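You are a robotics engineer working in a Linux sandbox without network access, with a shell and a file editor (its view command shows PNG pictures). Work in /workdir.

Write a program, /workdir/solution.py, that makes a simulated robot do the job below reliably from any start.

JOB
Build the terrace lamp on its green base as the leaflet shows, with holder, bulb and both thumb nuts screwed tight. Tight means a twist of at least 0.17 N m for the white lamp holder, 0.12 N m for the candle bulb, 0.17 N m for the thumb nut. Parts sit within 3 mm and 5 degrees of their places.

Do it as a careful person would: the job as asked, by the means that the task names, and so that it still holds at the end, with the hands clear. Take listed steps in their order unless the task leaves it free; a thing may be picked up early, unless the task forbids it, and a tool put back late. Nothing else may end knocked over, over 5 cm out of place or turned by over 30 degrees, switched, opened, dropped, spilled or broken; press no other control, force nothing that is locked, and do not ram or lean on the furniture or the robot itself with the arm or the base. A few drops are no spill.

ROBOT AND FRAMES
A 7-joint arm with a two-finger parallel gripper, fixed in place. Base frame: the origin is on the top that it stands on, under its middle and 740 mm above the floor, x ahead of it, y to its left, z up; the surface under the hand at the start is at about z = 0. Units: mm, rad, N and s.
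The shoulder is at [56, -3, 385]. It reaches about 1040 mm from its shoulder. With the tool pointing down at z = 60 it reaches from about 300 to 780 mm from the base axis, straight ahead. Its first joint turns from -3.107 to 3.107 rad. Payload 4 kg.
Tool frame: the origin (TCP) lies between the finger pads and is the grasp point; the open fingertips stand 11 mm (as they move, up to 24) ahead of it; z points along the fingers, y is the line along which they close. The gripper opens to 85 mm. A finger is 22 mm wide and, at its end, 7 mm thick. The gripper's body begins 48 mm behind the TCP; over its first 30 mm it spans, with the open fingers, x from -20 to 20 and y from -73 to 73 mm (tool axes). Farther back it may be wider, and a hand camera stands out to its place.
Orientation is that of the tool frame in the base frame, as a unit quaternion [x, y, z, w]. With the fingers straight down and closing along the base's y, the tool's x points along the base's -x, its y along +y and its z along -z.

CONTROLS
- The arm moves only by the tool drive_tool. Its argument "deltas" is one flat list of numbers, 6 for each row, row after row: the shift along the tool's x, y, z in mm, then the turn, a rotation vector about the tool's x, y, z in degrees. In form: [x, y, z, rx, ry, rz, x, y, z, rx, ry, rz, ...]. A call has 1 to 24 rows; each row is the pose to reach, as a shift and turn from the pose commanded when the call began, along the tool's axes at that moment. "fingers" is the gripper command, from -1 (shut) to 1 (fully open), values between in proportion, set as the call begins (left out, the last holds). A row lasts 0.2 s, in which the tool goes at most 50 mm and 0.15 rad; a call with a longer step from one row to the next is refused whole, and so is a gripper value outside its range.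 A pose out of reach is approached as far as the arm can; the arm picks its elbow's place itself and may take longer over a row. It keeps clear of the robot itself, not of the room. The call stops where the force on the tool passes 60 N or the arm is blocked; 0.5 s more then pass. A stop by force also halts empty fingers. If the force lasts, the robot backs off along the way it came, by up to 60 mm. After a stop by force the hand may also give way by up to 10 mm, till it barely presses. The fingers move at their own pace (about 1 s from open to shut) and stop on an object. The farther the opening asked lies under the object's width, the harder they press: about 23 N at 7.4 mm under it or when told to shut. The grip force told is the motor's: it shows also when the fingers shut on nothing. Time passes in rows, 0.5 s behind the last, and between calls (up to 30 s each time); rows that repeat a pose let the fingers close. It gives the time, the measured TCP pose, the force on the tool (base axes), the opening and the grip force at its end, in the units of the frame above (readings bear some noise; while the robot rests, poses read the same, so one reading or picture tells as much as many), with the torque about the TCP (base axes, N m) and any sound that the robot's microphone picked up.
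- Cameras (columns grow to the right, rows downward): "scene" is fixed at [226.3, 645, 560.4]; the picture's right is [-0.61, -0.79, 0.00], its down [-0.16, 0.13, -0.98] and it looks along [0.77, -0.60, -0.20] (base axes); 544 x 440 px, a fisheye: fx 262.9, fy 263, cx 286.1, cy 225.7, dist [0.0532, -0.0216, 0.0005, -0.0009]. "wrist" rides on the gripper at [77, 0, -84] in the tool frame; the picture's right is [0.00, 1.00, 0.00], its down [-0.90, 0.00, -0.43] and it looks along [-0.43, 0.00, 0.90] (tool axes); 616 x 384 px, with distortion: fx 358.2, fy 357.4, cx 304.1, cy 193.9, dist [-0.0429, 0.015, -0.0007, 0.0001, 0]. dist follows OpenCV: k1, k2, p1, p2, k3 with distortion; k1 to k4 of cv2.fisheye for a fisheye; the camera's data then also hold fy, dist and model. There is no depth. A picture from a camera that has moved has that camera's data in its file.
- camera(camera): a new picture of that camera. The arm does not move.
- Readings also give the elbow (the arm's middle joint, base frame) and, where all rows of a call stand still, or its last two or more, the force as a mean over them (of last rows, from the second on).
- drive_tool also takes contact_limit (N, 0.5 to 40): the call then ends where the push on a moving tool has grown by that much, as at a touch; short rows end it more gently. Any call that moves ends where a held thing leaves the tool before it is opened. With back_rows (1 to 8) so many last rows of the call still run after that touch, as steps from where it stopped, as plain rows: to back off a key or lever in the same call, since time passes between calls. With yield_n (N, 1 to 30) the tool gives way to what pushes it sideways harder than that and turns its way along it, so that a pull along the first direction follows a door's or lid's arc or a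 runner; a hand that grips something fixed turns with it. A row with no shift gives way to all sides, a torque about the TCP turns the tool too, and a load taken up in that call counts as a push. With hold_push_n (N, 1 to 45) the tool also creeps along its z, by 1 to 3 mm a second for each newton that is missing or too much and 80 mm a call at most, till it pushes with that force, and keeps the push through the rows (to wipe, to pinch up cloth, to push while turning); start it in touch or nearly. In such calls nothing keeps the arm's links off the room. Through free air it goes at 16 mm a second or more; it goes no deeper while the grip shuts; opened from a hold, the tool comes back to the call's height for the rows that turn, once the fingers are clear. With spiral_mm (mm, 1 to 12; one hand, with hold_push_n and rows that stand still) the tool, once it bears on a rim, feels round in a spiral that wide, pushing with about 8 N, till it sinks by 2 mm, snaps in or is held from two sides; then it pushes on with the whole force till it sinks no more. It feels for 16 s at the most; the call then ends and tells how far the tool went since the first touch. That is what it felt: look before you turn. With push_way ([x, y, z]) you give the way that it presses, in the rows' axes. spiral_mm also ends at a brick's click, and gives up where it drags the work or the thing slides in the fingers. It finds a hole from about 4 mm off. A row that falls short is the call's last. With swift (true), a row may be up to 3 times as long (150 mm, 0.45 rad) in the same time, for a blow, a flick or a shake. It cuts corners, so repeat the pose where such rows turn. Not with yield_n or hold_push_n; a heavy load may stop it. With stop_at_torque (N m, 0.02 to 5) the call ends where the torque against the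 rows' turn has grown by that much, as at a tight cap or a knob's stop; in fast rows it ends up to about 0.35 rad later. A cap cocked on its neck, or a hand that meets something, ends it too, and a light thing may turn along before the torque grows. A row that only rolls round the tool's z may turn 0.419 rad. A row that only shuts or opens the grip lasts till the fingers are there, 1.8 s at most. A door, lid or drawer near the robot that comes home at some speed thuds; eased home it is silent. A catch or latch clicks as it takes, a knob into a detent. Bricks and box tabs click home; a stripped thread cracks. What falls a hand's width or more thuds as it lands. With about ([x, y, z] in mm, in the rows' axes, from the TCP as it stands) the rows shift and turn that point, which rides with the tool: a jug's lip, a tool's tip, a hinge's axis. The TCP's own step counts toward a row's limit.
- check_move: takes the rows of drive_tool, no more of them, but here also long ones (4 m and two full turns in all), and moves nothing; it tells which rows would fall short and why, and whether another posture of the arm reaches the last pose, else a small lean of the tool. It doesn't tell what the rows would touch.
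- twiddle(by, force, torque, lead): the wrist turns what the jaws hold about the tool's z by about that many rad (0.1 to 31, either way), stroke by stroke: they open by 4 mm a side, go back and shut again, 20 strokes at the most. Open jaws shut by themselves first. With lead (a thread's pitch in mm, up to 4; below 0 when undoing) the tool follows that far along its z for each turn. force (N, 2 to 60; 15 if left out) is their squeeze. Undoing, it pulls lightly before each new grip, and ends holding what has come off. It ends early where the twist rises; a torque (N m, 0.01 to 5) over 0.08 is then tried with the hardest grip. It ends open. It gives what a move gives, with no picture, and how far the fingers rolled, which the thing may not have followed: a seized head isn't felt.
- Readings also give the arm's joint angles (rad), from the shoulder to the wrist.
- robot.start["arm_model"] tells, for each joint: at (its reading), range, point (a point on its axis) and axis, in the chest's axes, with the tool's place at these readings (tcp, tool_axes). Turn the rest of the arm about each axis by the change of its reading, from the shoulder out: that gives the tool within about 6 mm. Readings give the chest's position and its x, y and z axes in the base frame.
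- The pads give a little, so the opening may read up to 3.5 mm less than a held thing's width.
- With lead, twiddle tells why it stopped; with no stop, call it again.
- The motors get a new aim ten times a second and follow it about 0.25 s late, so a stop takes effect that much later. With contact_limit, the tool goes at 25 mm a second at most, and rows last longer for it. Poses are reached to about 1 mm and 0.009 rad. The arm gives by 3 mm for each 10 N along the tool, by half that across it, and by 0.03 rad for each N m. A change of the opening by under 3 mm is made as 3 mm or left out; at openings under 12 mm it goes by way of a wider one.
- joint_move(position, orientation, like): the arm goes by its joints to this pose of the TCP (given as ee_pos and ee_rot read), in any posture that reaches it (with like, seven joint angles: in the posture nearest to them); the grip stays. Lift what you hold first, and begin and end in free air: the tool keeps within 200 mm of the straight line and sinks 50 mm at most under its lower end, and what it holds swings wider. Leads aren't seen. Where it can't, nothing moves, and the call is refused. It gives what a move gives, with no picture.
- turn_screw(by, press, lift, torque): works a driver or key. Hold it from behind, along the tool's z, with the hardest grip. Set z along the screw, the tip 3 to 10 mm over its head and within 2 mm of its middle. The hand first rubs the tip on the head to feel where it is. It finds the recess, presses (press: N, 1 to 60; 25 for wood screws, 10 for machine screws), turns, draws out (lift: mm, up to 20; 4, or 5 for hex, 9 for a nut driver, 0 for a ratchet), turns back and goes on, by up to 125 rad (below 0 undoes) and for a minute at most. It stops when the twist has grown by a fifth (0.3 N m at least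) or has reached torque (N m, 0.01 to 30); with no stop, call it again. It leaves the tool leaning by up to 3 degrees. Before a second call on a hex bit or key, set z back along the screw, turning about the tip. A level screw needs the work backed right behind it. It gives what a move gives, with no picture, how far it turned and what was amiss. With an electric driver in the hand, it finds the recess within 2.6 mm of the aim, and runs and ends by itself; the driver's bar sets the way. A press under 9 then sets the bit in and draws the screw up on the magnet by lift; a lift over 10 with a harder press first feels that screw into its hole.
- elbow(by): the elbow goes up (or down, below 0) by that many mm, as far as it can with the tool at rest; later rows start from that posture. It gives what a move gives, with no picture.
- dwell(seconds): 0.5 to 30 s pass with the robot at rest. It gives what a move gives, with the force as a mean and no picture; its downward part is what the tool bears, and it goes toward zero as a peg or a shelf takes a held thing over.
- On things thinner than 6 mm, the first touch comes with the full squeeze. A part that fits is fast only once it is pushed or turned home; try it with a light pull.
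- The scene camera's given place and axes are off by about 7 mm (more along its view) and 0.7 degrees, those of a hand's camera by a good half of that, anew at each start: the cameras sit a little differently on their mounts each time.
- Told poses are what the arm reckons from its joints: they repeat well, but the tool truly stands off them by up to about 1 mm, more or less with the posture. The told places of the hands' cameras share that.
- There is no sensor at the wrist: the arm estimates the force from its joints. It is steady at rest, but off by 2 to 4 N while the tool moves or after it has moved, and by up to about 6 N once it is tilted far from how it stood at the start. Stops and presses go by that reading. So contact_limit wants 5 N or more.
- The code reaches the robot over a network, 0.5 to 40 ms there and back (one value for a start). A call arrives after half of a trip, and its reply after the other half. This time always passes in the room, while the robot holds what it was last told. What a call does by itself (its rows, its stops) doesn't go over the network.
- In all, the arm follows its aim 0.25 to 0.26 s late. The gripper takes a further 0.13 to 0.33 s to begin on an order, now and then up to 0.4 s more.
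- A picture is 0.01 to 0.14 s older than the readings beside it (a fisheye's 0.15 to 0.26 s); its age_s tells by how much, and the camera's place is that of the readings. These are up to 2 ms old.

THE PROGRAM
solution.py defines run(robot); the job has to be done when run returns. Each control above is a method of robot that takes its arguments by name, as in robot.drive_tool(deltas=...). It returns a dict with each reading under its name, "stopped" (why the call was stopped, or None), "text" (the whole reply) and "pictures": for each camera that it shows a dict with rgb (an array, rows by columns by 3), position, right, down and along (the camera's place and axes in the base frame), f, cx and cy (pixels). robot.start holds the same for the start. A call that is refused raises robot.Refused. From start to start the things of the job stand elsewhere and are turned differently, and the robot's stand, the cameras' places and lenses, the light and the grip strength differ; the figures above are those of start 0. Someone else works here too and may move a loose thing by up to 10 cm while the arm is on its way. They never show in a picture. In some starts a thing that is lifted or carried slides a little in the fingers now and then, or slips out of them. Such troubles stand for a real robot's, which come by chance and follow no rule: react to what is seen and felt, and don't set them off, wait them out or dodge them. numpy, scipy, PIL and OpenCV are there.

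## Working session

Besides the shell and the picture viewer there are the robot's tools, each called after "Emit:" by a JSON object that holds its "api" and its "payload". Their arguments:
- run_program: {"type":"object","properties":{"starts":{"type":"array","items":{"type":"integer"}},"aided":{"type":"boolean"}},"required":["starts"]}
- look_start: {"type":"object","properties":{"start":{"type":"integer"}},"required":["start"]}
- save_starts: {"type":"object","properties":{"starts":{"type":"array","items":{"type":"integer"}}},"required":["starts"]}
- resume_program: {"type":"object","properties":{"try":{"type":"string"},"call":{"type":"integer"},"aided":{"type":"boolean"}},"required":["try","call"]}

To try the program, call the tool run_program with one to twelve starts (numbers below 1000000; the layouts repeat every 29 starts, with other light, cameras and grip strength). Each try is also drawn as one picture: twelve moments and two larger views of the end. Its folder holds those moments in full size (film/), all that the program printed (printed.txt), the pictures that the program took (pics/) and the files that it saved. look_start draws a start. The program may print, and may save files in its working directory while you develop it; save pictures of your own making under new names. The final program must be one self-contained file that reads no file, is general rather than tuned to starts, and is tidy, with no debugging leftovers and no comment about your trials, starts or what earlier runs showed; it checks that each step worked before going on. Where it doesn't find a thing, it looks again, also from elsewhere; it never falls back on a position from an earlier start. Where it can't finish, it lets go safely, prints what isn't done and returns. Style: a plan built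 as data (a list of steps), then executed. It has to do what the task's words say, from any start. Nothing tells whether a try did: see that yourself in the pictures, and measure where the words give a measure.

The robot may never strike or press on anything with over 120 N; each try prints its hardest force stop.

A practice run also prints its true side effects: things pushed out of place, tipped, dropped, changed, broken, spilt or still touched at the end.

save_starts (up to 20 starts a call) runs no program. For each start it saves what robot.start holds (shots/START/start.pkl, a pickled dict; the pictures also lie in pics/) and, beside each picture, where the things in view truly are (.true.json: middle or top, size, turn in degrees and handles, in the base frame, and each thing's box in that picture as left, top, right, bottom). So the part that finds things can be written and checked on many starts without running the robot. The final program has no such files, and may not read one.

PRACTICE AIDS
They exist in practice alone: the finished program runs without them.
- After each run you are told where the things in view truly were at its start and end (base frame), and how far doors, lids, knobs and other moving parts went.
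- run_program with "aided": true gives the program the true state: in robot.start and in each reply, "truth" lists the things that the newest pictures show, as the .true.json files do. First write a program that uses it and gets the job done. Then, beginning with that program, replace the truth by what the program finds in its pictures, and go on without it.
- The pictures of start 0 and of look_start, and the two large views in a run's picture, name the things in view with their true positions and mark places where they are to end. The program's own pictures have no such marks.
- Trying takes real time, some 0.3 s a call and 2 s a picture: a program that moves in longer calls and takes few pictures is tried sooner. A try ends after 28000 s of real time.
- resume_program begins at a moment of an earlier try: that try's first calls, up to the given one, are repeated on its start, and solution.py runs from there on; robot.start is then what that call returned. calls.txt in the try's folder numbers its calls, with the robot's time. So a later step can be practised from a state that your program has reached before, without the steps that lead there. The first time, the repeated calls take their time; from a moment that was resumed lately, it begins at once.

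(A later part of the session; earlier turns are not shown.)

```bash
cd /workdir; wc -l tmp/src/*.py; cat tmp/src/a_geom.py tmp/src/b_things.py
```

```text
  229 tmp/src/a_geom.py
  147 tmp/src/b_things.py
  317 tmp/src/c_see.py
   60 tmp/src/d_arm.py
  142 tmp/src/e_scene.py
  159 tmp/src/f_plan.py
  489 tmp/src/g_job.py
   60 tmp/src/h_plan.py
 1603 total
"""Builds the terrace lamp on its green base.

Lengths are in mm and angles in rad. A pose is a 4 x 4 matrix in the robot's base frame.
Every part has its origin in the middle of its foot and its z along its axis.
"""
from dataclasses import dataclass
from functools import cached_property, lru_cache
from itertools import chain, islice, product

import cv2
import numpy as np
from scipy.ndimage import gaussian_filter1d
from scipy.spatial.transform import Rotation

X, Y, Z = 0, 1, 2
rad = np.radians
inv = np.linalg.inv


class Trouble(Exception):
    """Something did not go as it should; the text says what."""


# ---------------------------------------------------------------- geometry

def shift(x=0.0, y=0.0, z=0.0):
    pose = np.eye(4)
    pose[:3, 3] = x, y, z
    return pose


def turn(axis, angle):
    """The turn about X, Y or Z; an array of angles gives an array of poses."""
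    pose = np.tile(np.eye(4), np.shape(angle) + (1, 1))
    a, b = (axis + 1) % 3, (axis + 2) % 3
    pose[..., a, a] = pose[..., b, b] = np.cos(angle)
    pose[..., b, a] = np.sin(angle)
    pose[..., a, b] = -np.sin(angle)
    return pose


def from_vector(vector):
    """The pose of a shift followed by a rotation vector."""
    pose = shift(*vector[:3])
    pose[:3, :3] = Rotation.from_rotvec(vector[3:]).as_matrix()
    return pose


def to_vector(pose):
    return np.r_[pose[:3, 3], Rotation.from_matrix(pose[:3, :3]).as_rotvec()]


def apply(pose, points):
    return points @ np.swapaxes(pose[..., :3, :3], -1, -2) + pose[..., None, :3, 3]


def moved_to(pose, position):
    pose = pose.copy()
    pose[..., :3, 3] = position
    return pose


def wrap(angle):
    return (angle + np.pi) % (2 * np.pi) - np.pi


def bearing(vector):
    return np.arctan2(vector[..., Y], vector[..., X])


def apart(a, b):
    return float(np.linalg.norm(a[:3, 3] - b[:3, 3]))


def slant(pose):
    """The angle between a pose's z and the vertical."""
    return float(np.arccos(np.clip(pose[Z, Z], -1, 1)))


def pointing(heading, lean):
    """A hand that points down, its camera toward `heading`, its fingers swung that way by `lean`."""
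    return turn(Z, heading) @ turn(Y, -lean) @ turn(X, np.pi)


def box_points(xs, ys, zs, spacing=1e9):
    """A grid of points through a box; its corners alone if no spacing is given."""
    axes = [np.linspace(a, b, int(np.ceil(abs(b - a) / spacing)) + 1) for a, b in (xs, ys, zs)]
    return np.array(list(product(*axes)))


def lathe(*profile, x=0.0, y=0.0, count=48):
    """Points on circles about an upright axis, from (height, radius) pairs."""
    angle = np.linspace(0, 2 * np.pi, count, endpoint=False)
    return np.concatenate([np.c_[x + r * np.cos(angle), y + r * np.sin(angle), np.full(count, h)]
                           for h, r in profile])


@dataclass(frozen=True)
class Solid:
    """An upright prism for keeping clear of: a rectangle of half sides `half`, grown by `radius`."""
    low: float
    high: float
    radius: float = 0.0
    half: tuple = (0.0, 0.0)
    centre: tuple = (0.0, 0.0)
    lean: float = 0.0       # tips it toward y

    def distance(self, points):
        if self.lean:
            points = apply(turn(X, self.lean), points)
        dx = np.abs(points[..., X] - self.centre[X]) - self.half[X]
        dy = np.abs(points[..., Y] - self.centre[Y]) - self.half[Y]
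        side = np.hypot(np.maximum(dx, 0), np.maximum(dy, 0)) + np.minimum(np.maximum(dx, dy), 0) - self.radius
        end = np.maximum(self.low - points[..., Z], points[..., Z] - self.high)
        return np.hypot(np.maximum(side, 0), np.maximum(end, 0)) + np.minimum(np.maximum(side, end), 0)

    def points(self):
        """Points on the surface."""
        heights = np.linspace(self.low, self.high, int((self.high - self.low) / 25) + 2)
        ring = lathe(*[(h, self.radius + 1e-6) for h in heights], count=12)
        ring[:, :2] += np.sign(ring[:, :2]) * self.half + self.centre
        return apply(turn(X, -self.lean), ring)


# ---------------------------------------------------------------- the robot's shape

UPPER_ARM, FOREARM, WRIST_TO_TCP = 420.8, 314.3, 309.5
ELBOW_BEND = (0.30, 2.47)       # the range of joint 4 that leaves room for small moves
CAMERA = shift(77, 0, -85) @ turn(Y, rad(-25.4)) @ turn(Z, np.pi / 2)
FULL_OPENING = 85.0


def fingertip(opening):
    """How far the fingertips stand ahead of the TCP; they swing on 57 mm links."""
    return np.sqrt(57.15 ** 2 - (opening / 2 - 5) ** 2) - 32.7


def finger_boxes(opening):
    """The boxes that make up both fingers, each with the room to leave round it."""
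    y, z = opening / 2, fingertip(opening)
    finger = [((-8, 8), (y, y + 7), (z - 3, z), 2.0),
              ((-11, 11), (y, y + 7), (z - 37, z - 3), 2.0),
              ((-9, 9), (y + 7, y + 14.5), (z - 37, z - 8), 2.0),
              ((-19, 19), (y + 3, y + 22), (z - 50, z - 37), 4.0),
              ((-12, 12), (y + 20, y + 32), (-50, z - 45), 4.0)]
    return [(xs, (side * ys[0], side * ys[1]), zs, room) for side in (1, -1) for xs, ys, zs, room in finger]


@lru_cache
def hand_points(opening):
    """Points all over the hand in the tool frame, and the room to leave round each."""
    body = [((-20, 20), (-70, 70), (-90, -50), 6.0),
            ((-58, -33), (-20, 20), (-122, -85), 8.0),
            ((65, 100), (-15, 15), (-120, -83), 8.0),
            ((37, 80), (-45, 45), (-165, -145), 10.0)]
    groups = [(box_points(*box[:3], spacing=11), box[3]) for box in finger_boxes(opening)]
    groups += [(box_points(*box[:3], spacing=20), box[3]) for box in body]
    groups.append((np.outer(np.arange(-120, -WRIST_TO_TCP - 20, -32), (0, 0, 1)), 56.0))
    return (np.concatenate([points for points, _ in groups]),
            np.concatenate([np.full(len(points), room) for points, room in groups]))


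def flipped(joints):
    """The other posture of the wrist that gives the same pose."""
    return joints * (1, 1, 1, 1, 1, -1, 1) + (0, 0, 0, 0, np.pi, 0, np.pi)


def twist(joints):
    """How far the wrist is wound up."""
    return joints[..., 4] ** 2 + 0.5 * joints[..., 6] ** 2


class Kinematics:
    """The arm as a planar chain with a spherical wrist."""

    def __init__(self, start):
        model = start['arm_model']
        points = np.array(model['point']) @ np.array(start['chest axes']) + start['chest position']
        self.shoulder = np.r_[points[0, :2], points[1, Z]]
        self.limits = np.transpose(model['range']) + [[0.05], [-0.05]]

    def forward(self, joints):
        """The poses of the tool and the places of the wrist and the elbow."""
        q = np.moveaxis(np.asarray(joints), -1, 0)
        elbow = shift(*self.shoulder) @ turn(Z, q[0]) @ turn(Y, q[1]) @ shift(z=UPPER_ARM)
        wrist = elbow @ turn(Z, -q[2]) @ turn(Y, q[3]) @ shift(z=FOREARM)
        tool = wrist @ turn(Z, -q[4]) @ turn(Y, q[5]) @ shift(z=WRIST_TO_TCP) @ turn(Z, np.pi - q[6])
        return tool, wrist[..., :3, 3], elbow[..., :3, 3]

    def wrist_of(self, tool):
        """The wrist's place, seen from the shoulder."""
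        return tool[..., :3, 3] - WRIST_TO_TCP * tool[..., :3, Z] - self.shoulder

    def inverse(self, tool):
        """The joint angles with the elbow up, and whether they are well inside their ranges."""
        wrist = self.wrist_of(tool)
        out, up = np.hypot(wrist[..., X], wrist[..., Y]), wrist[..., Z]
        cosine = (out ** 2 + up ** 2 - UPPER_ARM ** 2 - FOREARM ** 2) / (2 * UPPER_ARM * FOREARM)
        q1, q4 = bearing(wrist), np.arccos(np.clip(cosine, -1, 1))
        q2 = np.arctan2(out, up) - np.arctan2(FOREARM * np.sin(q4), UPPER_ARM + FOREARM * np.cos(q4))
        rest = turn(Y, -q2 - q4) @ turn(Z, -q1) @ tool
        q5, q6 = -bearing(rest[..., :3, Z]), np.arccos(np.clip(rest[..., Z, Z], -1, 1))
        q7 = np.pi - bearing((turn(Y, -q6) @ turn(Z, q5) @ rest)[..., :3, X])
        joints = wrap(np.stack([q1, q2, np.zeros_like(q1), q4, q5, q6, q7], -1))
        other = wrap(flipped(joints))
        joints = np.where((twist(other) < twist(joints))[..., None], other, joints)
        return joints, self.inside(joints) & (q4 > ELBOW_BEND[0]) & (q4 < ELBOW_BEND[1]) & (out > 150)

    def inside(self, joints):
        return ((joints > self.limits[0]) & (joints < self.limits[1])).all(-1)

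    def follow(self, paths):
        """The joint angles along paths of the tool, without flips of the wrist, and which paths can be gone."""
        joints, reached = self.inverse(paths)
        postures = np.moveaxis(joints, -2, 0)
        for before, now in zip(postures, postures[1:]):
            nearer = np.where(np.cos(now - before)[..., 4:5] < 0, flipped(now), now)
            now[...] = before + wrap(nearer - before)
        return joints, (reached & self.inside(joints)).all(-1)

    def raised(self, tool, height):
        """The pose lifted by `height`, and moved in or out if the arm could not reach it."""
        tool = tool.copy()
        tool[..., Z, 3] += height
        wrist = self.wrist_of(tool)
        out = np.hypot(wrist[..., X], wrist[..., Y])
        near, far = (np.sqrt(np.maximum(reach ** 2 - wrist[..., Z] ** 2, 170 ** 2)) for reach in (280, 725))
        tool[..., :2, 3] += (np.clip(out, near, far) / out - 1)[..., None] * wrist[..., :2]
        return tool


# ---------------------------------------------------------------- what the things look like

# Weights of red, green and blue by which a material exceeds its surroundings by 1 or more,
# in a picture whose table is (1, 1, 1).
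WHITE = np.array([1.0, 1.0, 1.0])
BRASS = np.array([2.0, 1.2, -2.2])
CREAM = np.array([1.6, 1.4, -0.8])
RED = np.array([3.0, -3.0, 0.0])
GREEN = np.array([-2.5, 0.5, 0.0])
GLASS = np.array([-5.0, 4.0, 4.0])
WOOD = np.array([4.0, 0.5, -3.0])
BLUE = np.array([-0.5, 0.0, 2.5])
ANY_COLOUR = np.zeros(3)


@dataclass(frozen=True, eq=False)
class Patch:
    """A convex piece of a thing whose outline shows. It covers the patches listed before it."""
    points: np.ndarray
    colour: np.ndarray
    samples: int
    hole: bool = False      # it covers nothing
    merges: bool = False    # no border shows between it and the patches before
    facing: int = 0         # 1 or -1 if it shows only from above or from below its first point


def disc(height, radius, colour, samples, x=0.0, y=0.0, **flags):
    return Patch(lathe((height, radius), x=x, y=y), colour, samples, **flags)


def lying(tilt, height, middle, spin=0):
    """The pose of a thing tipped by `tilt` degrees, the point `middle` of its axis at that height."""
    return shift(z=height) @ turn(Y, rad(tilt)) @ turn(Z, rad(spin)) @ shift(z=-middle)


def plate(height, half_x, half_y, colour, samples):
    return Patch(box_points((-half_x, half_x), (-half_y, half_y), (height, height)), colour, samples)


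@dataclass(frozen=True, eq=False)
class Kind:
    """A kind of thing: how it looks, what room it takes and how it lies on the table."""
    name: str
    patches: list
    solids: list
    blob: tuple = None                  # its colour, radius and middle height, seen from afar
    period: float = 0.0                 # the turn about its axis after which it is the same; 0 if round
    rests: tuple = (np.eye(4),)
    falls: tuple = ()                   # how else it may lie after a fall, on its side first
    ridges: np.ndarray = None           # lines of points that run across a thread

    @cached_property
    def clouds(self):
        return [solid.points() for solid in self.solids]

    @cached_property
    def hull(self):
        return np.concatenate(self.clouds)


STUDS = (-66.0, 66.0)
BOARD_TOP = 12.0
BOARD = Solid(0, BOARD_TOP + 1, half=(100, 65))

STAND = Kind(
    'stand', [],
    [Solid(0, 105, half=(110, 180), centre=(10, 35)), Solid(0, 2000, 30, centre=(-65, 175)),
     Solid(790, 1000, 115, centre=(-65, 175))])

WALL = Kind('wall', [], [Solid(0, 2000, half=(2000, 100), centre=(0, 100))])

BASE = Kind(
    'green base',
    [plate(12, 100, 65, WOOD, 28),
     *[disc(12.5, 4, -WOOD, 4, x, y, hole=True) for x in (-89, 89) for y in (-54, 54)],
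     Patch(lathe((12, 47), (17, 47), (36, 41)), GREEN, 20),
     *[Patch(lathe((12, 11), (46, 11), x=x), GREEN, 6) for x in STUDS],
     *[Patch(lathe((46, 3), (59, 3), (60, 2.2), x=x), BRASS, 4) for x in STUDS],
     Patch(lathe((38, 4.2), (43.7, 4.2)), BRASS, 4)],
    [BOARD, Solid(0, 36, 47), Solid(0, 48, 22.5), Solid(0, 36, half=(11, 62)),
     Solid(0, 36, 8, half=(66, 0)), *[Solid(0, 46, 11, centre=(x, 0)) for x in STUDS],
     *[Solid(0, 60, 3, centre=(x, 0)) for x in STUDS]],
    (GREEN + (0, 2, 0), 45, 36), np.pi)

LEAFLET = Kind(
    'leaflet',
    [Patch(np.array([(x, y, z) for x in (-210, 210) for y, z in ((0, 1), (152, 263))]), WHITE, 60)],
    [Solid(0, 305, half=(211, 20), centre=(0, 19), lean=rad(30)), Solid(0, 120, half=(211, 60), centre=(0, 135))])

BLOCK = Kind(
    'wooden block',
    [plate(24, 28, 28, WOOD, 24), disc(24, 7.5, -WOOD, 6, hole=True)],
    [Solid(0, 24, half=(28, 28))], (WOOD, 30, 24), np.pi / 2)

BATTEN = Kind(
    'batten',
    [plate(12, 45, 8, WOOD, 24), *[disc(12.5, 4, -WOOD, 4, x, hole=True) for x in (-39, 39)]],
    [Solid(0, 12, half=(46, 8))], (WOOD, 30, 12), np.pi)

HOLDER = Kind(
    'white lamp holder',
    [Patch(lathe((0, 15), (31, 15)), WHITE, 14),
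     disc(31, 15, WHITE, 20, facing=1), disc(31, 8.2, -BLUE, 12, hole=True, facing=1),
     disc(0, 15, WHITE, 20, facing=-1), disc(0, 5, -WHITE, 12, hole=True, facing=-1)],
    [Solid(0, 31, 15)], (WHITE, 15, 31), falls=(lying(90, 15, 15.5), lying(180, 15.5, 15.5)))

BULB = Kind(
    'candle bulb',
    [Patch(lathe((0.3, 3), (4.5, 6.6), (20.5, 6.6)), ANY_COLOUR, 12),
     Patch(lathe((20.5, 8.5), (36.5, 15.7), (47, 17.5), (57, 16.8), (69, 13), (79.5, 7.5), (84, 2.5)), CREAM, 40)],
    [Solid(0, 25, 8), Solid(25, 70, 17.5), Solid(70, 84, 11)], (CREAM, 22, 18),
    rests=(lying(101.5, 18, 42), lying(82, 17, 42)),
    ridges=box_points((-4, 4), (-4, 4), (0, 0), spacing=2)[:, None] + np.outer(np.arange(5, 18), (0, 0, 1)))

GASKET = Kind(
    'red gasket',
    [Patch(lathe((0, 29), (5, 29)), RED, 24), disc(2.5, 23.5, -RED, 20, hole=True)],
    [Solid(0, 5, 29)], (RED, 40, 15), rests=(np.eye(4), shift(z=12)))

LAMP_GLASS = Kind(
    'lamp glass',
    [Patch(lathe((0, 30), (5, 30)), GLASS, 8), disc(5, 30, GLASS, 28, facing=1),
     Patch(lathe((5, 27), *[(88 + 23 * np.sin(a), 27 * np.cos(a)) for a in rad(np.arange(0, 91, 15))]),
           GLASS, 32, merges=True)],
    [Solid(0, 5, 30), Solid(0, 100, 27), Solid(100, 111, 22)], (GLASS, 32, 65), falls=(lying(92, 29, 55.5),))

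GUARD = Kind(
    'brass guard',
    [Patch(box_points((-78, 78), (-11, 11), (0, 4)), BRASS, 40),
     Patch(lathe((0, 39), (4, 39)), BRASS, 20, merges=True),
     *[disc(4, 3.7, -BRASS, 4, x, hole=True) for x in STUDS],
     disc(4, 27.8, -BRASS, 10, hole=True),
     Patch(lathe((113, 12), (127, 12)), BRASS, 24)],
    [Solid(0, 4, half=(78, 11)), Solid(0, 4, 39), Solid(0, 96, 33.5), Solid(96, 106, 29), Solid(106, 113, 22),
     Solid(113, 127, 12)],
    (BRASS, 50, 20), np.pi,
    falls=(lying(94.6, 35, 50, 79), lying(94.6, 35, 50, -79), lying(119, 46.7, 50, 10.5), lying(119, 46.7, 50, -10.5)))

NUT = Kind(
    'thumb nut',
    [Patch(lathe((4, 12.5), (14, 12.5)), BRASS, 12),
     disc(14, 12.5, BRASS, 18, facing=1), disc(14, 3, -BRASS, 8, hole=True, facing=1),
     disc(4, 12.5, BRASS, 18, facing=-1), Patch(lathe((4, 6), (0, 6)), ANY_COLOUR, 8, facing=-1),
     disc(0, 3, -BRASS, 8, hole=True, facing=-1)],
    [Solid(0, 14, 12.5)], (BRASS, 13, 14), falls=(lying(90, 12, 7), lying(180, 7, 7)))
```

```bash
cd /workdir; cat tmp/src/c_see.py
```

```text
# ---------------------------------------------------------------- seeing

class Camera:
    """The hand's camera: its lens, its colour balance and its place on the hand."""

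    def __init__(self, picture, tool):
        self.focal = np.array([picture['f'], picture.get('fy', picture['f'])])
        self.centre = np.array([picture['cx'], picture['cy']])
        self.distortion = np.array(picture.get('dist', np.zeros(5)), float)
        self.told_mount = inv(tool) @ self.told_pose(picture)
        self.mount = self.told_mount
        self.tints = []

    @staticmethod
    def told_pose(picture):
        axes = np.column_stack([picture['right'], picture['down'], picture['along']])
        return from_vector(np.r_[picture['position'], Rotation.from_matrix(axes).as_rotvec()])

    def pixels(self, points):
        """Where points given in the camera's frame show in a straightened picture."""
        return points[..., :2] / np.maximum(points[..., Z:], 15) * self.focal + self.centre

    def develop(self, picture):
        """The picture without distortion, scaled so that the table is about (1, 1, 1)."""
        matrix = np.diag(np.r_[self.focal, 1])
        matrix[:2, 2] = self.centre
        rgb = cv2.undistort(np.asarray(picture['rgb'], np.float32), matrix, self.distortion)
        middle = np.median(rgb[:len(rgb) * 2 // 3].reshape(-1, 3), axis=0)
        self.tints = [*self.tints, middle / middle.mean()][:7]
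        table = np.median(self.tints, axis=0) * middle.mean()
        return cv2.GaussianBlur(rgb / table.astype(np.float32), (0, 0), 0.6)


class View:
    """A picture, with the hand's pose and opening when it was taken."""

    def __init__(self, camera, picture, opening):
        self.camera, self.opening = camera, opening
        self.rgb = camera.develop(picture)
        self.tool = camera.told_pose(picture) @ inv(camera.told_mount)

    @property
    def pose(self):
        return self.tool @ self.camera.mount

    def pixels(self, points):
        return self.camera.pixels(apply(inv(self.pose), points))

    def point_at(self, pixel, height):
        """The point at that height which shows at the pixel."""
        ray = self.pose[:3, :3] @ np.r_[(pixel - self.camera.centre) / self.camera.focal, 1]
        return self.pose[:3, 3] + ray * (height - self.pose[Z, 3]) / ray[Z]

    def coarseness(self, point):
        """How many mm of the table a pixel spans at that point."""
        way = self.pose[:3, 3] - point
        return way @ way / max(way[Z], 1) / self.camera.focal[0]

    def open_to_view(self, hiding=(), fingers=True):
        """A mask of the picture without the fingers and without the given clouds of points."""
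        mask = np.zeros(self.rgb.shape[:2], np.uint8)
        boxes = [apply(self.tool, box_points(*box[:3])) for box in finger_boxes(self.opening)]
        for points in [*hiding, *(boxes if fingers else ())]:
            cv2.fillConvexPoly(mask, cv2.convexHull(self.pixels(points).round().astype(np.int32)), 1)
        return 1 - cv2.dilate(mask, np.ones((5, 5)))


def sample(image, pixels):
    """The image's values at an array of pixels; 0 outside it."""
    grid = pixels.reshape(len(pixels), -1, 2).astype(np.float32)
    values = cv2.remap(image, grid, None, cv2.INTER_LINEAR)
    return values.reshape(pixels.shape[:-1] + image.shape[2:])


def standing_out(step, total, colours):
    """How much one side of a border has of the expected colours, from the sides' difference and sum."""
    level = (step * colours).sum(-1)
    plain = np.broadcast_to(~colours.any(-1), level.shape)
    grey = step[plain].mean(-1)
    hue = ((step[plain] - grey[:, None]) ** 2).sum(-1)
    level[plain] = np.sqrt(4 * grey ** 2 + 16 * hue) / (0.4 * total[plain].mean(-1) + 0.2)
    return level


class Border:
    """The polygon that a patch makes in a picture, with samples spread along it."""

    def __init__(self, patch, project, density):
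        corners = project(patch.points)
        order = cv2.convexHull(corners.astype(np.float32), returnPoints=False)[:, 0]
        order = np.r_[order, order[0]]
        sides = np.diff(corners[order], axis=0)
        lengths = np.linalg.norm(sides, axis=1) + 1e-9
        self.outward = sides[:, ::-1] * (1, -1) / lengths[:, None]
        self.offsets = (self.outward * corners[order[:-1]]).sum(1)
        run, count = np.r_[0, np.cumsum(lengths)], patch.samples * density
        at = (np.arange(count) + 0.5) * run[-1] / count
        self.points = np.stack([np.interp(at, run, values) for values in patch.points[order].T], -1)
        self.pixels = project(self.points)
        self.normals = self.outward[np.searchsorted(run, at) - 1]

    def holds(self, pixels):
        return (pixels @ self.outward.T - self.offsets).max(1) < -0.5


@dataclass
class Outline:
    """Samples along a thing's borders: points on it, outward normals in the picture, colours."""
    points: np.ndarray
    normals: np.ndarray
    colours: np.ndarray


@dataclass
class Sight:
    """Patches to be matched in the part of a view that `mask` leaves open."""
    view: View
    patches: list
    mask: np.ndarray
    any_colour: bool = False    # for a thing in the hand's shadow, or before an unknown ground

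    def outline(self, pose, density=1):
        """The outline that the patches have at `pose`, which is in the camera's frame."""
        eye = inv(pose)[Z, 3]
        patches = [patch for patch in self.patches if patch.facing * (eye - patch.points[0, Z]) >= 0]
        borders = [Border(patch, lambda points: self.view.camera.pixels(apply(pose, points)), density)
                   for patch in patches]
        pieces = []
        for i, (patch, border) in enumerate(zip(patches, borders)):
            covers = borders[:i] if patch.merges else []
            covers += [borders[j] for j in range(i + 1, len(borders)) if not patches[j].hole]
            shown = np.ones(len(border.points), bool)
            for cover in covers:
                shown &= ~cover.holds(border.pixels)
            colour = ANY_COLOUR if self.any_colour else patch.colour
            pieces.append((border.points[shown], border.normals[shown], np.tile(colour, (shown.sum(), 1))))
        return Outline(*map(np.concatenate, zip(*pieces)))

    def contrast(self, pose, shifts, grain):
        """For each shift of `pose`: how well the outline shows, and how much of it is in view."""
        to_camera = inv(self.view.pose)
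        outline = self.outline(to_camera @ pose)
        points = apply(to_camera @ pose, outline.points) + (shifts @ to_camera[:3, :3].T)[:, None]
        pixels = self.view.camera.pixels(points)
        across = outline.normals * max(grain * self.view.camera.focal[0] / np.median(points[..., Z]), 1.5)
        inside, outside = sample(self.view.rgb, pixels - across), sample(self.view.rgb, pixels + across)
        step = standing_out(inside - outside, inside + outside, outline.colours)
        seen = sample(self.mask, pixels - across) & sample(self.mask, pixels + across)
        return (np.tanh(step * 1.5) * seen).mean(1), seen.mean(1)

    def share(self, pose):
        """How much of the outline at `pose` is in view."""
        return self.contrast(pose, np.zeros((1, 3)), 2.5)[1][0]

    def edges(self, pose, reach):
        """The outline at `pose`, the pixels of the edges found near it, and their weights."""
        outline = self.outline(pose, density=4)
        pixels = self.view.camera.pixels(apply(pose, outline.points))
        offsets = np.arange(-reach - 2, reach + 2.1, 0.5)
        lines = pixels[:, None] + outline.normals[:, None] * offsets[:, None]
        profile = sample(self.view.rgb, lines)
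        fall = standing_out(-2 * gaussian_filter1d(profile, 1.2, axis=1, order=1, mode='nearest'),
                            2 * gaussian_filter1d(profile, 10, axis=1, mode='nearest'), outline.colours[:, None])
        peaks = (fall >= np.roll(fall, 1, 1)) & (fall > np.roll(fall, -1, 1)) & (np.abs(offsets) <= reach)
        merit = np.where(peaks & (sample(self.mask, lines) > 0), fall / (1 + (offsets / reach) ** 2), 0)
        rows, best = np.arange(len(fall)), merit.argmax(1).clip(1, len(offsets) - 2)
        before, top, after = (fall[rows, best + i] for i in (-1, 0, 1))
        offset = offsets[best] + 0.25 * np.clip((after - before) / np.maximum(2 * top - before - after, 1e-6), -1, 1)
        weights = np.clip(merit.max(1) * 5 - 0.2, 0, 1)
        return outline, pixels + outline.normals * offset[:, None], weights


def sharpness(sights, pose):
    """The share of the outline in view that lies within a pixel or so of an edge."""
    hits = seen = 0
    for sight in sights:
        local = inv(sight.view.pose) @ pose
        outline, found, weights = sight.edges(local, 3)
        pixels = sight.view.camera.pixels(apply(local, outline.points))
        hits += weights @ np.exp(-((pixels - found) ** 2).sum(1))
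        seen += sample(sight.mask, pixels[None]).sum()
    return hits / max(seen, 40)


def ripple(views, kind, pose):
    """How strongly the ridges of a thing's thread show."""
    if kind.ridges is None:
        return 0.0
    lines = [sample(view.rgb, view.pixels(apply(pose, kind.ridges))).mean(-1) for view in views]
    return np.median(np.abs(np.diff(lines, 2)), axis=-1).max(-1).mean()


def middle_of(patches, pose):
    return apply(pose, np.concatenate([patch.points for patch in patches])).mean(0)


def score(sights, pose, shifts=np.zeros((1, 3)), grain=2.5):
    """Near 1 where the whole outline shows as it should, near 0 where nothing of it does."""
    shown, seen = np.sum([sight.contrast(pose, shifts, grain) for sight in sights], axis=0)
    return shown / (0.7 * seen + 0.3 * np.maximum(seen, 1))


def search(sights, guess, radius, turns=(0.0,), grain=2.5, axes=np.eye(4)):
    """The best pose got by turning `guess` about the axes' z and sliding it across that, and its score."""
    steps = np.arange(-int(radius / grain), int(radius / grain) + 1) * grain
    shifts = np.array([(x, y) for x in steps for y in steps if np.hypot(x, y) <= radius]) @ axes[:3, :2].T
    pivot, found = moved_to(axes, middle_of(sights[0].patches, guess)), []
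    for angle in turns:
        pose = pivot @ turn(Z, angle) @ inv(pivot) @ guess
        scores = score(sights, pose, shifts, grain)
        found.append((shift(*shifts[scores.argmax()]) @ pose, scores.max()))
    return max(found, key=lambda item: item[1])


def align(sights, placing, spread, reaches, start=0.0):
    """The numbers, of prior deviations `spread`, for which the sights' outlines lie on edges.

    `placing` turns the numbers into a pose in the camera's frame for each sight."""
    spread = np.asarray(spread, float)
    numbers = start / spread

    def misses(values):
        return np.concatenate([((sight.view.camera.pixels(apply(pose, outline.points)) - found)
                                * outline.normals).sum(1)
                               for sight, pose, (outline, found, _) in zip(sights, placing(values * spread), marks)])

    for reach in reaches:
        marks = [sight.edges(pose, reach) for sight, pose in zip(sights, placing(numbers * spread))]
        weights = np.concatenate([mark[2] for mark in marks])
        miss = misses(numbers)
        slopes = np.stack([(misses(numbers + step) - miss) / 1e-3 for step in np.eye(len(spread)) * 1e-3], 1)
        change = np.zeros(len(spread))
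        for tolerance in np.geomspace(reach, reach / 5, 6):
            trust = 0.25 * weights / (1 + ((miss + slopes @ change) / tolerance) ** 2) ** 2
            change = -np.linalg.solve(slopes.T * trust @ slopes + np.eye(len(spread)), slopes.T * trust @ miss + numbers)
        numbers += change
    return numbers * spread


def fit(sights, guess, spread, reaches=(5, 3, 2, 2), axes=np.eye(4)):
    """The pose near `guess` that fits the edges; `spread` is along and about the given axes."""
    def pose_for(numbers):
        return pivot @ from_vector(numbers) @ inv(pivot) @ guess

    pivot = moved_to(axes, middle_of(sights[0].patches, guess))
    cameras = [inv(sight.view.pose) for sight in sights]
    return pose_for(align(sights, lambda numbers: [camera @ pose_for(numbers) for camera in cameras], spread, reaches))


SINKINGS = np.arange(3, 24, 2.5)


def track(sight, gripped, standing=False):
    """The pose of a thing in the fingers: close to `gripped`, unless it has clearly sunk, slid or tipped.

    A thing that is still standing has kept its height."""
    def pose_for(numbers):
        return pads @ from_vector(numbers) @ inv(pads) @ gripped

    def fitted(spread, mean=0.0, start=0.0):
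        return pose_for(mean + align([sight], lambda numbers: [to_camera @ pose_for(mean + numbers)],
                                     spread, (4, 3, 2, 2), start))

    tool, to_camera = sight.view.tool, inv(sight.view.pose)
    pads = tool @ shift(z=fingertip(sight.view.opening) - 8) @ turn(Y, np.arctan2(-tool[Z, X], -tool[Z, Z]))
    if standing:
        return fitted([1, 0.3, 0.2, 0.01, 0.01, 0.02])
    slides, starts = box_points((-7, 7), (0, 0), (-7, 9), spacing=1), []
    for tip in box_points((-0.07, 0.07), (-0.07, 0.07), (0, 0), spacing=0.07) @ (inv(pads) @ gripped)[:3, :3].T:
        merits = score([sight], pose_for(np.r_[0, 0, 0, tip]), slides @ pads[:3, :3].T, 0.9)
        merits -= 0.001 * (slides ** 2).sum(1) + 1.2 * tip @ tip
        starts.append((merits.max(), np.r_[slides[merits.argmax()], tip]))
    starts.sort(key=lambda item: -item[0])
    poses = [(0.0, fitted([0.8, 0.3, 0.8, 0.02, 0.02, 0.02]))]
    poses += [(0.015, fitted([0.4, 0.3, 1.2, 0.02, 0.02, 0.02], np.eye(6)[Z] * drop)) for drop in SINKINGS]
    poses += [(0.2, fitted([2, 0.5, 2, 0.05, 0.05, 0.05], start=start)) for _, start in starts[:3]]
    merits = [score([sight], pose, grain=0.5)[0] + sharpness([sight], pose) / 2 - handicap for handicap, pose in poses]
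    return poses[np.argmax(merits)][1]


def blobs(sight, kind, count):
    """The places in a view that most look like a thing of that kind from afar."""
    colour, radius, height = kind.blob
    view = sight.view
    size = 0.6 * radius * view.camera.focal[0] / (view.pose[Z, 3] - height)
    level, mask = (view.rgb @ colour).astype(np.float32), sight.mask.astype(np.float32)
    near, far = (cv2.GaussianBlur(level * mask, (0, 0), s) / (cv2.GaussianBlur(mask, (0, 0), s) + 1e-3)
                 for s in (size, 2 * size))
    response = (near - far) * mask
    rows, columns = np.nonzero((response >= cv2.dilate(response, np.ones((9, 9)))) & (response > 0.01))
    return [view.point_at(np.array([columns[i], rows[i]]), height)
            for i in np.argsort(-response[rows, columns])[:count]]


def finger_patches(opening):
    """The dark pads of the open fingers and the light sides of the plates behind them, in the tool frame."""
    y, tip, root = opening / 2, 11.2, -26.3
    corner = [(6 + 5 * np.cos(a), tip - 5 + 5 * np.sin(a)) for a in rad([0, 22, 45, 68, 90])]
    face = [(side * x, z) for x, z in [(11, root), *corner] for side in (1, -1)]
    return [patch for side in (1, -1) for patch in (
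        Patch(box_points((11, 11), (side * (y + 2), side * (y + 7)), (root, tip - 5)), WHITE, 10),
        Patch(np.array([(x, side * (y + depth), z) for x, z in face for depth in (0, 2)]), -WHITE, 12))]


def calibrate(camera, base_sights, finger_sights, base):
    """Puts the camera's place on the hand right, by the base and the fingers; gives the base's pose."""
    def placing(numbers):
        to_camera = inv(camera.mount @ from_vector(numbers[:6]))
        return ([to_camera @ inv(sight.view.tool) @ base @ from_vector(numbers[6:]) for sight in base_sights]
                + [to_camera] * len(finger_sights))

    spread = [4, 4, 5, 0.012, 0.012, 0.012, 8, 8, 0.3, 0.001, 0.001, 0.02]
    numbers = align(base_sights + finger_sights, placing, spread, (24, 14, 8, 5, 3, 2, 2))
    camera.mount = camera.mount @ from_vector(numbers[:6])
    return base @ from_vector(numbers[6:])
```

```bash
cd /workdir; cat tmp/src/d_arm.py tmp/src/e_scene.py tmp/src/f_plan.py
```

```text
# ---------------------------------------------------------------- the arm

class Arm:
    """The robot's controls, in terms of poses."""

    def __init__(self, robot):
        self.robot, self.kinematics = robot, Kinematics(robot.start)
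        self.note(robot.start)
        self.camera = Camera(robot.start['pictures']['wrist'], self.pose)

    def note(self, reply):
        """Takes in a reply's readings; gives why the call was stopped, or None."""
        self.pose = from_vector(np.r_[reply['ee_pos'], Rotation.from_quat(reply['ee_rot']).as_rotvec()])
        self.joints, self.opening = np.array(reply['joint angles']), reply['width']
        return reply.get('stopped')

    def wait(self, seconds=0.5):
        self.note(self.robot.dwell(seconds=seconds))

    def look(self):
        self.wait()
        view = View(self.camera, self.robot.camera(camera='wrist')['pictures']['wrist'], self.opening)
        self.pose = view.tool
        return view

    def rows(self, way, count, **options):
        """Shifts and turns the tool by the vector `way`, in equal rows."""
        rows = np.outer(np.arange(1, count + 1) / count, np.r_[way[:3], np.degrees(way[3:])])
        return self.note(self.robot.drive_tool(deltas=rows.ravel().tolist(), **options))

    def grip(self, opening):
        self.rows(np.zeros(6), 1, fingers=min(2 * opening / FULL_OPENING - 1, 1.0))

    def drive(self, goal, step=25.0, **options):
        """Goes in a straight line, by about `step` a row."""
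        way = to_vector(inv(self.pose) @ goal)
        count = max(np.linalg.norm(way[:3]) / step, np.linalg.norm(way[3:]) / 0.08)
        return self.rows(way, min(int(count) + 1, 24), **options)

    def swing(self, joints, halvings=3):
        """Goes by the joints; a way that is refused is tried in halves."""
        goal = self.kinematics.forward(joints)[0]
        try:
            return self.note(self.robot.joint_move(
                position=goal[:3, 3].tolist(), orientation=Rotation.from_matrix(goal[:3, :3]).as_quat().tolist(),
                like=joints.tolist()))
        except self.robot.Refused as refusal:
            if not halvings:
                return str(refusal)
        return self.swing((self.joints + joints) / 2, halvings - 1) or self.swing(joints, halvings - 1)

    def revolve(self, pivot, angle):
        """Turns the hand about the vertical through the point `pivot`."""
        return self.rows(np.r_[0, 0, 0, angle * self.pose[Z, :3]], int(abs(angle) / rad(16)) + 1,
                         about=apply(inv(self.pose), pivot)[0].tolist(), swift=True)

    def twiddle(self, angle, pitch, torque):
        return self.note(self.robot.twiddle(by=angle, lead=pitch, torque=torque))


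# ---------------------------------------------------------------- what is where

MATCH = 0.62        # the score from which an outline counts as seen
SHARP = 0.45        # the sharpness from which a fitted pose counts as right
WORKSPACE = 520.0   # how far from the base the parts are looked for
AMPLE = 12.0        # spare room beyond which more does not matter


@dataclass(eq=False)
class Thing:
    kind: Kind
    pose: np.ndarray
    loose: bool = False     # it lies on the table, where someone may move it
    lost: bool = False      # it is no longer where it was
    upset: bool = False     # it may have fallen over

    @property
    def rests(self):
        return self.kind.rests + (self.kind.falls if self.upset else ())

    @property
    def shaded(self):
        """Whether it may show faces that are as dark as the table."""
        return self.upset and self.kind in (HOLDER, NUT)

    @property
    def middle(self):
        return middle_of(self.kind.patches, self.pose)

    @property
    def clouds(self):
        return [apply(self.pose, cloud) for cloud in self.kind.clouds]


def yaw_span(kind, pose):
    """The range of turns about the vertical to search, for a thing that rests like this."""
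    return 2 * np.pi if abs(pose[Z, Z]) < 0.8 else kind.period


def settle(sights, kind, guess, reaches=(4, 3, 2, 2)):
    """Fits a thing that keeps its height and its slant."""
    return fit(sights, guess, [3, 3, 0.01, 1e-4, 1e-4, 0.08 if yaw_span(kind, guess) else 1e-4], reaches)


def likeness(sights, kind, pose):
    """For choosing between poses that all fit roughly."""
    return score(sights, pose)[0] + sharpness(sights, pose) + ripple([sight.view for sight in sights], kind, pose)


class Scene:
    """The things known so far."""

    def __init__(self):
        self.things = [Thing(STAND, np.eye(4))]

    def add(self, kind, pose, **flags):
        self.things.append(Thing(kind, pose, **flags))
        return self.things[-1]

    def shown(self):
        return [thing for thing in self.things if thing.kind.patches and not thing.lost]

    def sight(self, view, thing, any_colour=False):
        """A thing in a view, without what stands in front of it."""
        eye, foot = view.pose[:3, 3], apply(thing.pose, thing.kind.hull)[:, Z].min()
        depth = np.linalg.norm(thing.middle - eye)
        fronts = [cloud for other in self.shown() if other is not thing for cloud in other.clouds
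                  if cloud[:, Z].max() > foot + 3 and np.linalg.norm(cloud.mean(0) - eye) < depth
                  and apply(inv(view.pose), cloud)[:, Z].max() > 15]
        return Sight(view, thing.kind.patches, view.open_to_view(fronts), any_colour or thing.shaded)

    def ground(self, point):
        """The height of the table, or of the base's board, under a point."""
        boards = [thing.pose for thing in self.things if thing.kind is BASE and not thing.lost]
        on_board = any(BOARD.distance(apply(inv(pose), np.r_[point[:2], 6])) < 0 for pose in boards)
        return BOARD_TOP if on_board else 0.0

    def find(self, thing, views, radius):
        """Looks for a lost thing within `radius` of where it was; tells whether it is found."""
        kind, size = thing.kind, thing.kind.blob[1]
        known = [cloud for other in self.shown() for solid, cloud in zip(other.kind.solids, other.clouds)
                 if not (thing.upset and solid is BOARD)]
        sights = [Sight(view, kind.patches, view.open_to_view(known), thing.shaded) for view in views]
        found = []
        for sight in sights:
            places = [place for place in blobs(sight, kind, 6 if thing.upset else 4)
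                      if np.linalg.norm((place - thing.middle)[:2]) < radius]
            for place, rest in product(places, thing.rests):
                guess = shift(*place[:2], self.ground(place)) @ rest
                turns = np.arange(0, yaw_span(kind, rest) + 1e-3, rad(7.5))
                pose, value = search([sight], guess, (1.5 if thing.upset else 0.8) * size, turns, max(size / 9, 2.5))
                if value > 0.3:
                    found.append(settle(sights, kind, pose))
        found = [pose for pose in found if score(sights, pose)[0] > MATCH]
        if found:
            thing.pose, thing.lost = max(found, key=lambda pose: likeness(sights, kind, pose)), False
        return not thing.lost

    def find_askew(self, thing, views):
        """Looks for a thing that leans on something, close to the pose that it is thought to have."""
        sights, pivot = [self.sight(view, thing) for view in views], shift(*thing.middle)
        tips = [pivot @ from_vector(np.r_[0, 0, rise, tip]) @ inv(pivot)
                for rise in (0, 6, 12) for tip in box_points((-0.2, 0.2), (-0.2, 0.2), (0, 0), spacing=0.2)]
        turns = rad(np.arange(-15, 16, 5)) if yaw_span(thing.kind, thing.pose) else (0.0,)
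        starts = sorted((search(sights, tip @ thing.pose, 12, turns) for tip in tips), key=lambda item: -item[1])
        poses = [fit(sights, start, [3, 3, 3, 0.1, 0.1, 0.1]) for start, _ in starts[:5]]
        pose = max(poses, key=lambda pose: likeness(sights, thing.kind, pose))
        to_beat = SHARP if thing.lost else sharpness(sights, thing.pose) + 0.12
        if sharpness(sights, pose) > to_beat and score(sights, pose)[0] > MATCH:
            thing.pose, thing.lost = pose, False

    def refresh(self, view, radius=150):
        """Follows the loose things, the lost ones within `radius`; gives the set of those that it saw."""
        seen = set()
        for thing in [thing for thing in self.things if thing.loose]:
            sight = self.sight(view, thing)
            if not thing.lost and view.coarseness(thing.middle) < 2 and sight.share(thing.pose) > 0.55:
                pose = settle([sight], thing.kind, search([sight], thing.pose, 6, grain=2)[0])
                thing.lost = score([sight], pose)[0] < 0.5
                if not thing.lost:
                    thing.pose = pose
                    seen.add(thing)
        for thing in [thing for thing in self.things if thing.lost]:
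            thing.upset = True
            if self.find(thing, [view], radius):
                seen.add(thing)
        return seen

    def spare(self, points, rooms, without=()):
        """For each cloud of points and each thing: how much more room there is than is asked."""
        rooms, spares = np.broadcast_to(rooms, points.shape[:-1]), []
        for thing in self.things:
            if thing not in without and not thing.lost:
                local = apply(inv(thing.pose), points)
                margin = rooms[..., None] + AMPLE
                near = ((local > thing.kind.hull.min(0) - margin) & (local < thing.kind.hull.max(0) + margin)).all(-1)
                spare = np.full(rooms.shape, AMPLE)
                spare[near] = np.min([solid.distance(local[near]) for solid in thing.kind.solids], 0) - rooms[near]
                spares.append(spare.min(-1, initial=AMPLE))
        return np.stack(spares, -1)


# ---------------------------------------------------------------- choosing grips and ways

SPINS = turn(Z, rad(np.arange(0, 360, 15)))
NOTCH = rad(5)
NO_POINTS = np.zeros((0, 3))
HANDY_REACH = 500.0
HOVER = 150.0       # the height that the hand and its load keep between places


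@dataclass(frozen=True)
class Grip:
    """How the pads take an upright part."""
    height: float       # of the gripped spot, over the part's foot
    inset: float        # of that spot from the fingertips
    edge: float         # of that spot from the lower edge of leaning pads
    width: float        # of the part there
    opening: float      # of the fingers before they shut
    standoff: float     # how far back along the fingers the hand is clear of the part
    leans: tuple        # in degrees, the best first
    asides: tuple = (0.0,)

    def holds(self):
        """The tool's poses in the part's frame, and what each costs."""
        poses = [shift(y=aside, z=self.height) @ pointing(0, rad(lean))
                 @ shift(np.sign(lean) * (11 - self.edge), 0, self.inset - fingertip(self.width))
                 for lean in self.leans for aside in self.asides]
        return np.array(poses), 0.2 * (np.arange(len(poses)) // len(self.asides))


class Planner:
    """Judges poses and ways of the hand by reach and by room."""

    def __init__(self, kinematics, scene):
        self.kinematics, self.scene = kinematics, scene

    def spare(self, joints, opening, without=(), load=NO_POINTS, floor=-1.5):
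        """For each posture: the spare room over the height `floor` (first) and toward each thing."""
        tool, wrist, elbow = self.kinematics.forward(joints)
        hand, rooms = hand_points(round(opening))
        forearm = np.moveaxis(np.linspace(wrist, elbow, 6), 0, -2)
        points = np.concatenate([apply(tool, np.r_[hand, load]), forearm], -2)
        rooms = np.r_[rooms, np.full(len(load), 8.0), np.full(6, 55.0)]
        table = (points[..., Z] - floor - rooms).min(-1, keepdims=True, initial=AMPLE)
        return np.concatenate([table, self.scene.spare(points, rooms, without)], -1)

    def cost(self, paths, opening, without=()):
        """For each path of tool poses: how cramped and awkward it is; infinite if it can't be taken."""
        joints, fine = self.kinematics.follow(paths)
        joints, costs = joints[fine], np.full(fine.shape, np.inf)
        spare = self.spare(joints, opening, without).min(-2)
        awkward = (0.15 * twist(joints) + 0.3 * np.exp(-(joints[..., 5] / 0.3) ** 2)
                   + 0.3 * (joints[..., 3] - 1.4) ** 4 + 8 * np.abs(paths[fine][..., Z, Y])).max(-1)
        cramped = ((1 - spare[:, 1:] / AMPLE) ** 2).sum(-1)
        costs[fine] = np.where(spare.min(-1) >= 0, awkward + cramped, np.inf)
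        return costs

    def hover(self, tool, load=NO_POINTS, level=HOVER):
        """The pose raised until the hand and its load are above `level`."""
        lowest = apply(tool, np.r_[hand_points(40)[0], load])[..., Z].min(-1)
        return self.kinematics.raised(tool, np.maximum(level - lowest, 0))

    def entry_cost(self, tools, grip, without=()):
        """The cost of reaching each pose from above and then along the open fingers."""
        ready = tools @ shift(z=-grip.standoff)
        inward = [self.hover(ready), self.kinematics.raised(ready, 35)]
        inward += [tools @ shift(z=-grip.standoff * part) for part in (1, 0.6, 0.3, 0)]
        return self.cost(np.stack(inward, -3), grip.opening, without)

    def visit_cost(self, tools, grip, without=()):
        """The cost of reaching each pose and leaving it upward with a load."""
        upward = [self.kinematics.raised(tools, height) for height in (0, 20, 50, 100, HOVER)]
        return (self.entry_cost(tools, grip, without) + self.cost(np.stack(upward, -3), grip.width, without)) / 2

    def grasp_for(self, thing, grips, place, under=()):
        """A grip and the tool's pose on the thing by which it can also be set at `place`, or None."""
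        for grip in grips:
            holds, costs = grip.holds()
            holds = SPINS @ holds[:, None]
            total = costs[:, None] + self.visit_cost(thing.pose @ holds, grip,
                                                     [thing, *under] if thing.pose[Z, 3] > 35 else [thing])
            alike, useful = len(turns_alike(thing.kind)), np.isfinite(total).any(1)
            if useful.any():
                setting = self.visit_cost(place @ holds[useful], grip, [thing, *under])
                total[useful] += np.tile(setting.reshape(useful.sum(), alike, -1).min(1), alike)
            if np.isfinite(total.min()):
                return grip, holds.reshape(-1, 4, 4)[total.argmin()]
        return None

    def free_places(self, thing, spots, rest):
        """Poses in which the thing could rest on the roomiest and handiest of the spots."""
        turns = SPINS[::3] if yaw_span(thing.kind, rest) else SPINS[:1]
        reach = np.linalg.norm(apply(rest, thing.kind.hull)[:, :2], axis=1).max()
        rooms = np.array([[self.scene.spare(spot[None] + (0, 0, 5), reach + room, [thing]).min() > 0
                           for room in (5, 20, 40, 60, 90)] for spot in spots]).sum(1)
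        merits = rooms - np.abs(np.linalg.norm(spots, axis=1) - HANDY_REACH) / 80
        places = [shift(*spots[i]) @ spin @ rest for i in np.argsort(-merits) if rooms[i] for spin in turns]
        if not places:
            raise Trouble(f'the table has no free spot for the {thing.kind.name}')
        return places[:5 * len(turns)]

    def relay_for(self, thing, part, spots, place, under):
        """A place on the table from which the thing can be taken to `place`, and a grasp to bring it there."""
        def leads_on(stop, stray):
            start, pivot = thing.pose, shift(*stop[:3, 3])
            thing.pose = pivot @ turn(Z, stray) @ inv(pivot) @ stop
            grasp = self.grasp_for(thing, part.grips, place, under)
            thing.pose = start
            return grasp is not None

        for rest in (thing.kind.rests[0], *thing.kind.falls[:1]):
            for stop in self.free_places(thing, spots, rest):
                grasp = self.grasp_for(thing, part.other_grips + part.grips, stop)
                if grasp and all(leads_on(stop, stray) for stray in (0, -0.3, 0.3)):
                    return stop, grasp
        raise Trouble(f'the hand has no room to take the {thing.kind.name}')

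    def stroke_for(self, thing, grip):
        """A pose of the tool on a nut, and how far the hand can turn it clockwise from there."""
        holds, costs = grip.holds()
        holds = turn(Z, np.arange(72) * NOTCH) @ holds[:, None]
        tools = thing.pose @ holds
        staying = self.cost(tools[..., None, :, :], grip.opening, [thing])
        entering = np.full(staying.shape, np.inf)
        entering[np.isfinite(staying)] = self.entry_cost(tools[np.isfinite(staying)], grip, [thing])
        options = []
        for count in (4, 5, 6, 8, 10, 12, 15, 18):
            arcs, cramped = ([np.roll(values, i, 1) for i in range(count + 1)] for values in (tools, staying))
            total = costs[:, None] + entering + np.max(cramped, 0) + 60 / count
            total[~self.kinematics.follow(np.stack(arcs, -3))[1]] = np.inf
            options.append((total.min(), holds.reshape(-1, 4, 4)[total.argmin()], count * NOTCH))
        total, hold, arc = min(options, key=lambda option: option[0])
        if not np.isfinite(total):
            raise Trouble(f'the hand has no room to turn the {thing.kind.name}')
        return hold, arc

    def route(self, pose, joints, goal, opening, without=(), load=NO_POINTS):
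        """Postures that lead to the goal by the lowest way that is clear, else by the clearest."""
        routes = []
        for level in (0, 200, 260, 330, 400):
            stops = [joints]
            for stop in (self.hover(pose, load, level), self.hover(goal, load, level), goal):
                if apart(stop, pose) > 1 or stop is goal:
                    end = np.clip(self.kinematics.inverse(stop)[0], *self.kinematics.limits)
                    change = np.abs(end - stops[-1])
                    if change.max() > 1e-3:
                        stops += list(np.linspace(stops[-1], end, int(change[:6].max() / 0.9) + 2)[1:])
            path = np.concatenate([np.linspace(a, b, 14)[1:] for a, b in zip(stops, stops[1:] + stops[-1:])])
            spare = self.spare(path, opening, without, load, HOVER - 25).min(-1)
            routes.append((spare.min() - min(spare[0], spare[-1], 8), stops[1:]))
            if routes[-1][0] >= -0.5:
                break
        return max(routes, key=lambda item: item[0])[1]


def turns_alike(kind):
    """The turns about its axis that leave a thing as it is."""
    return SPINS[::round(kind.period / rad(15)) or 1]
```

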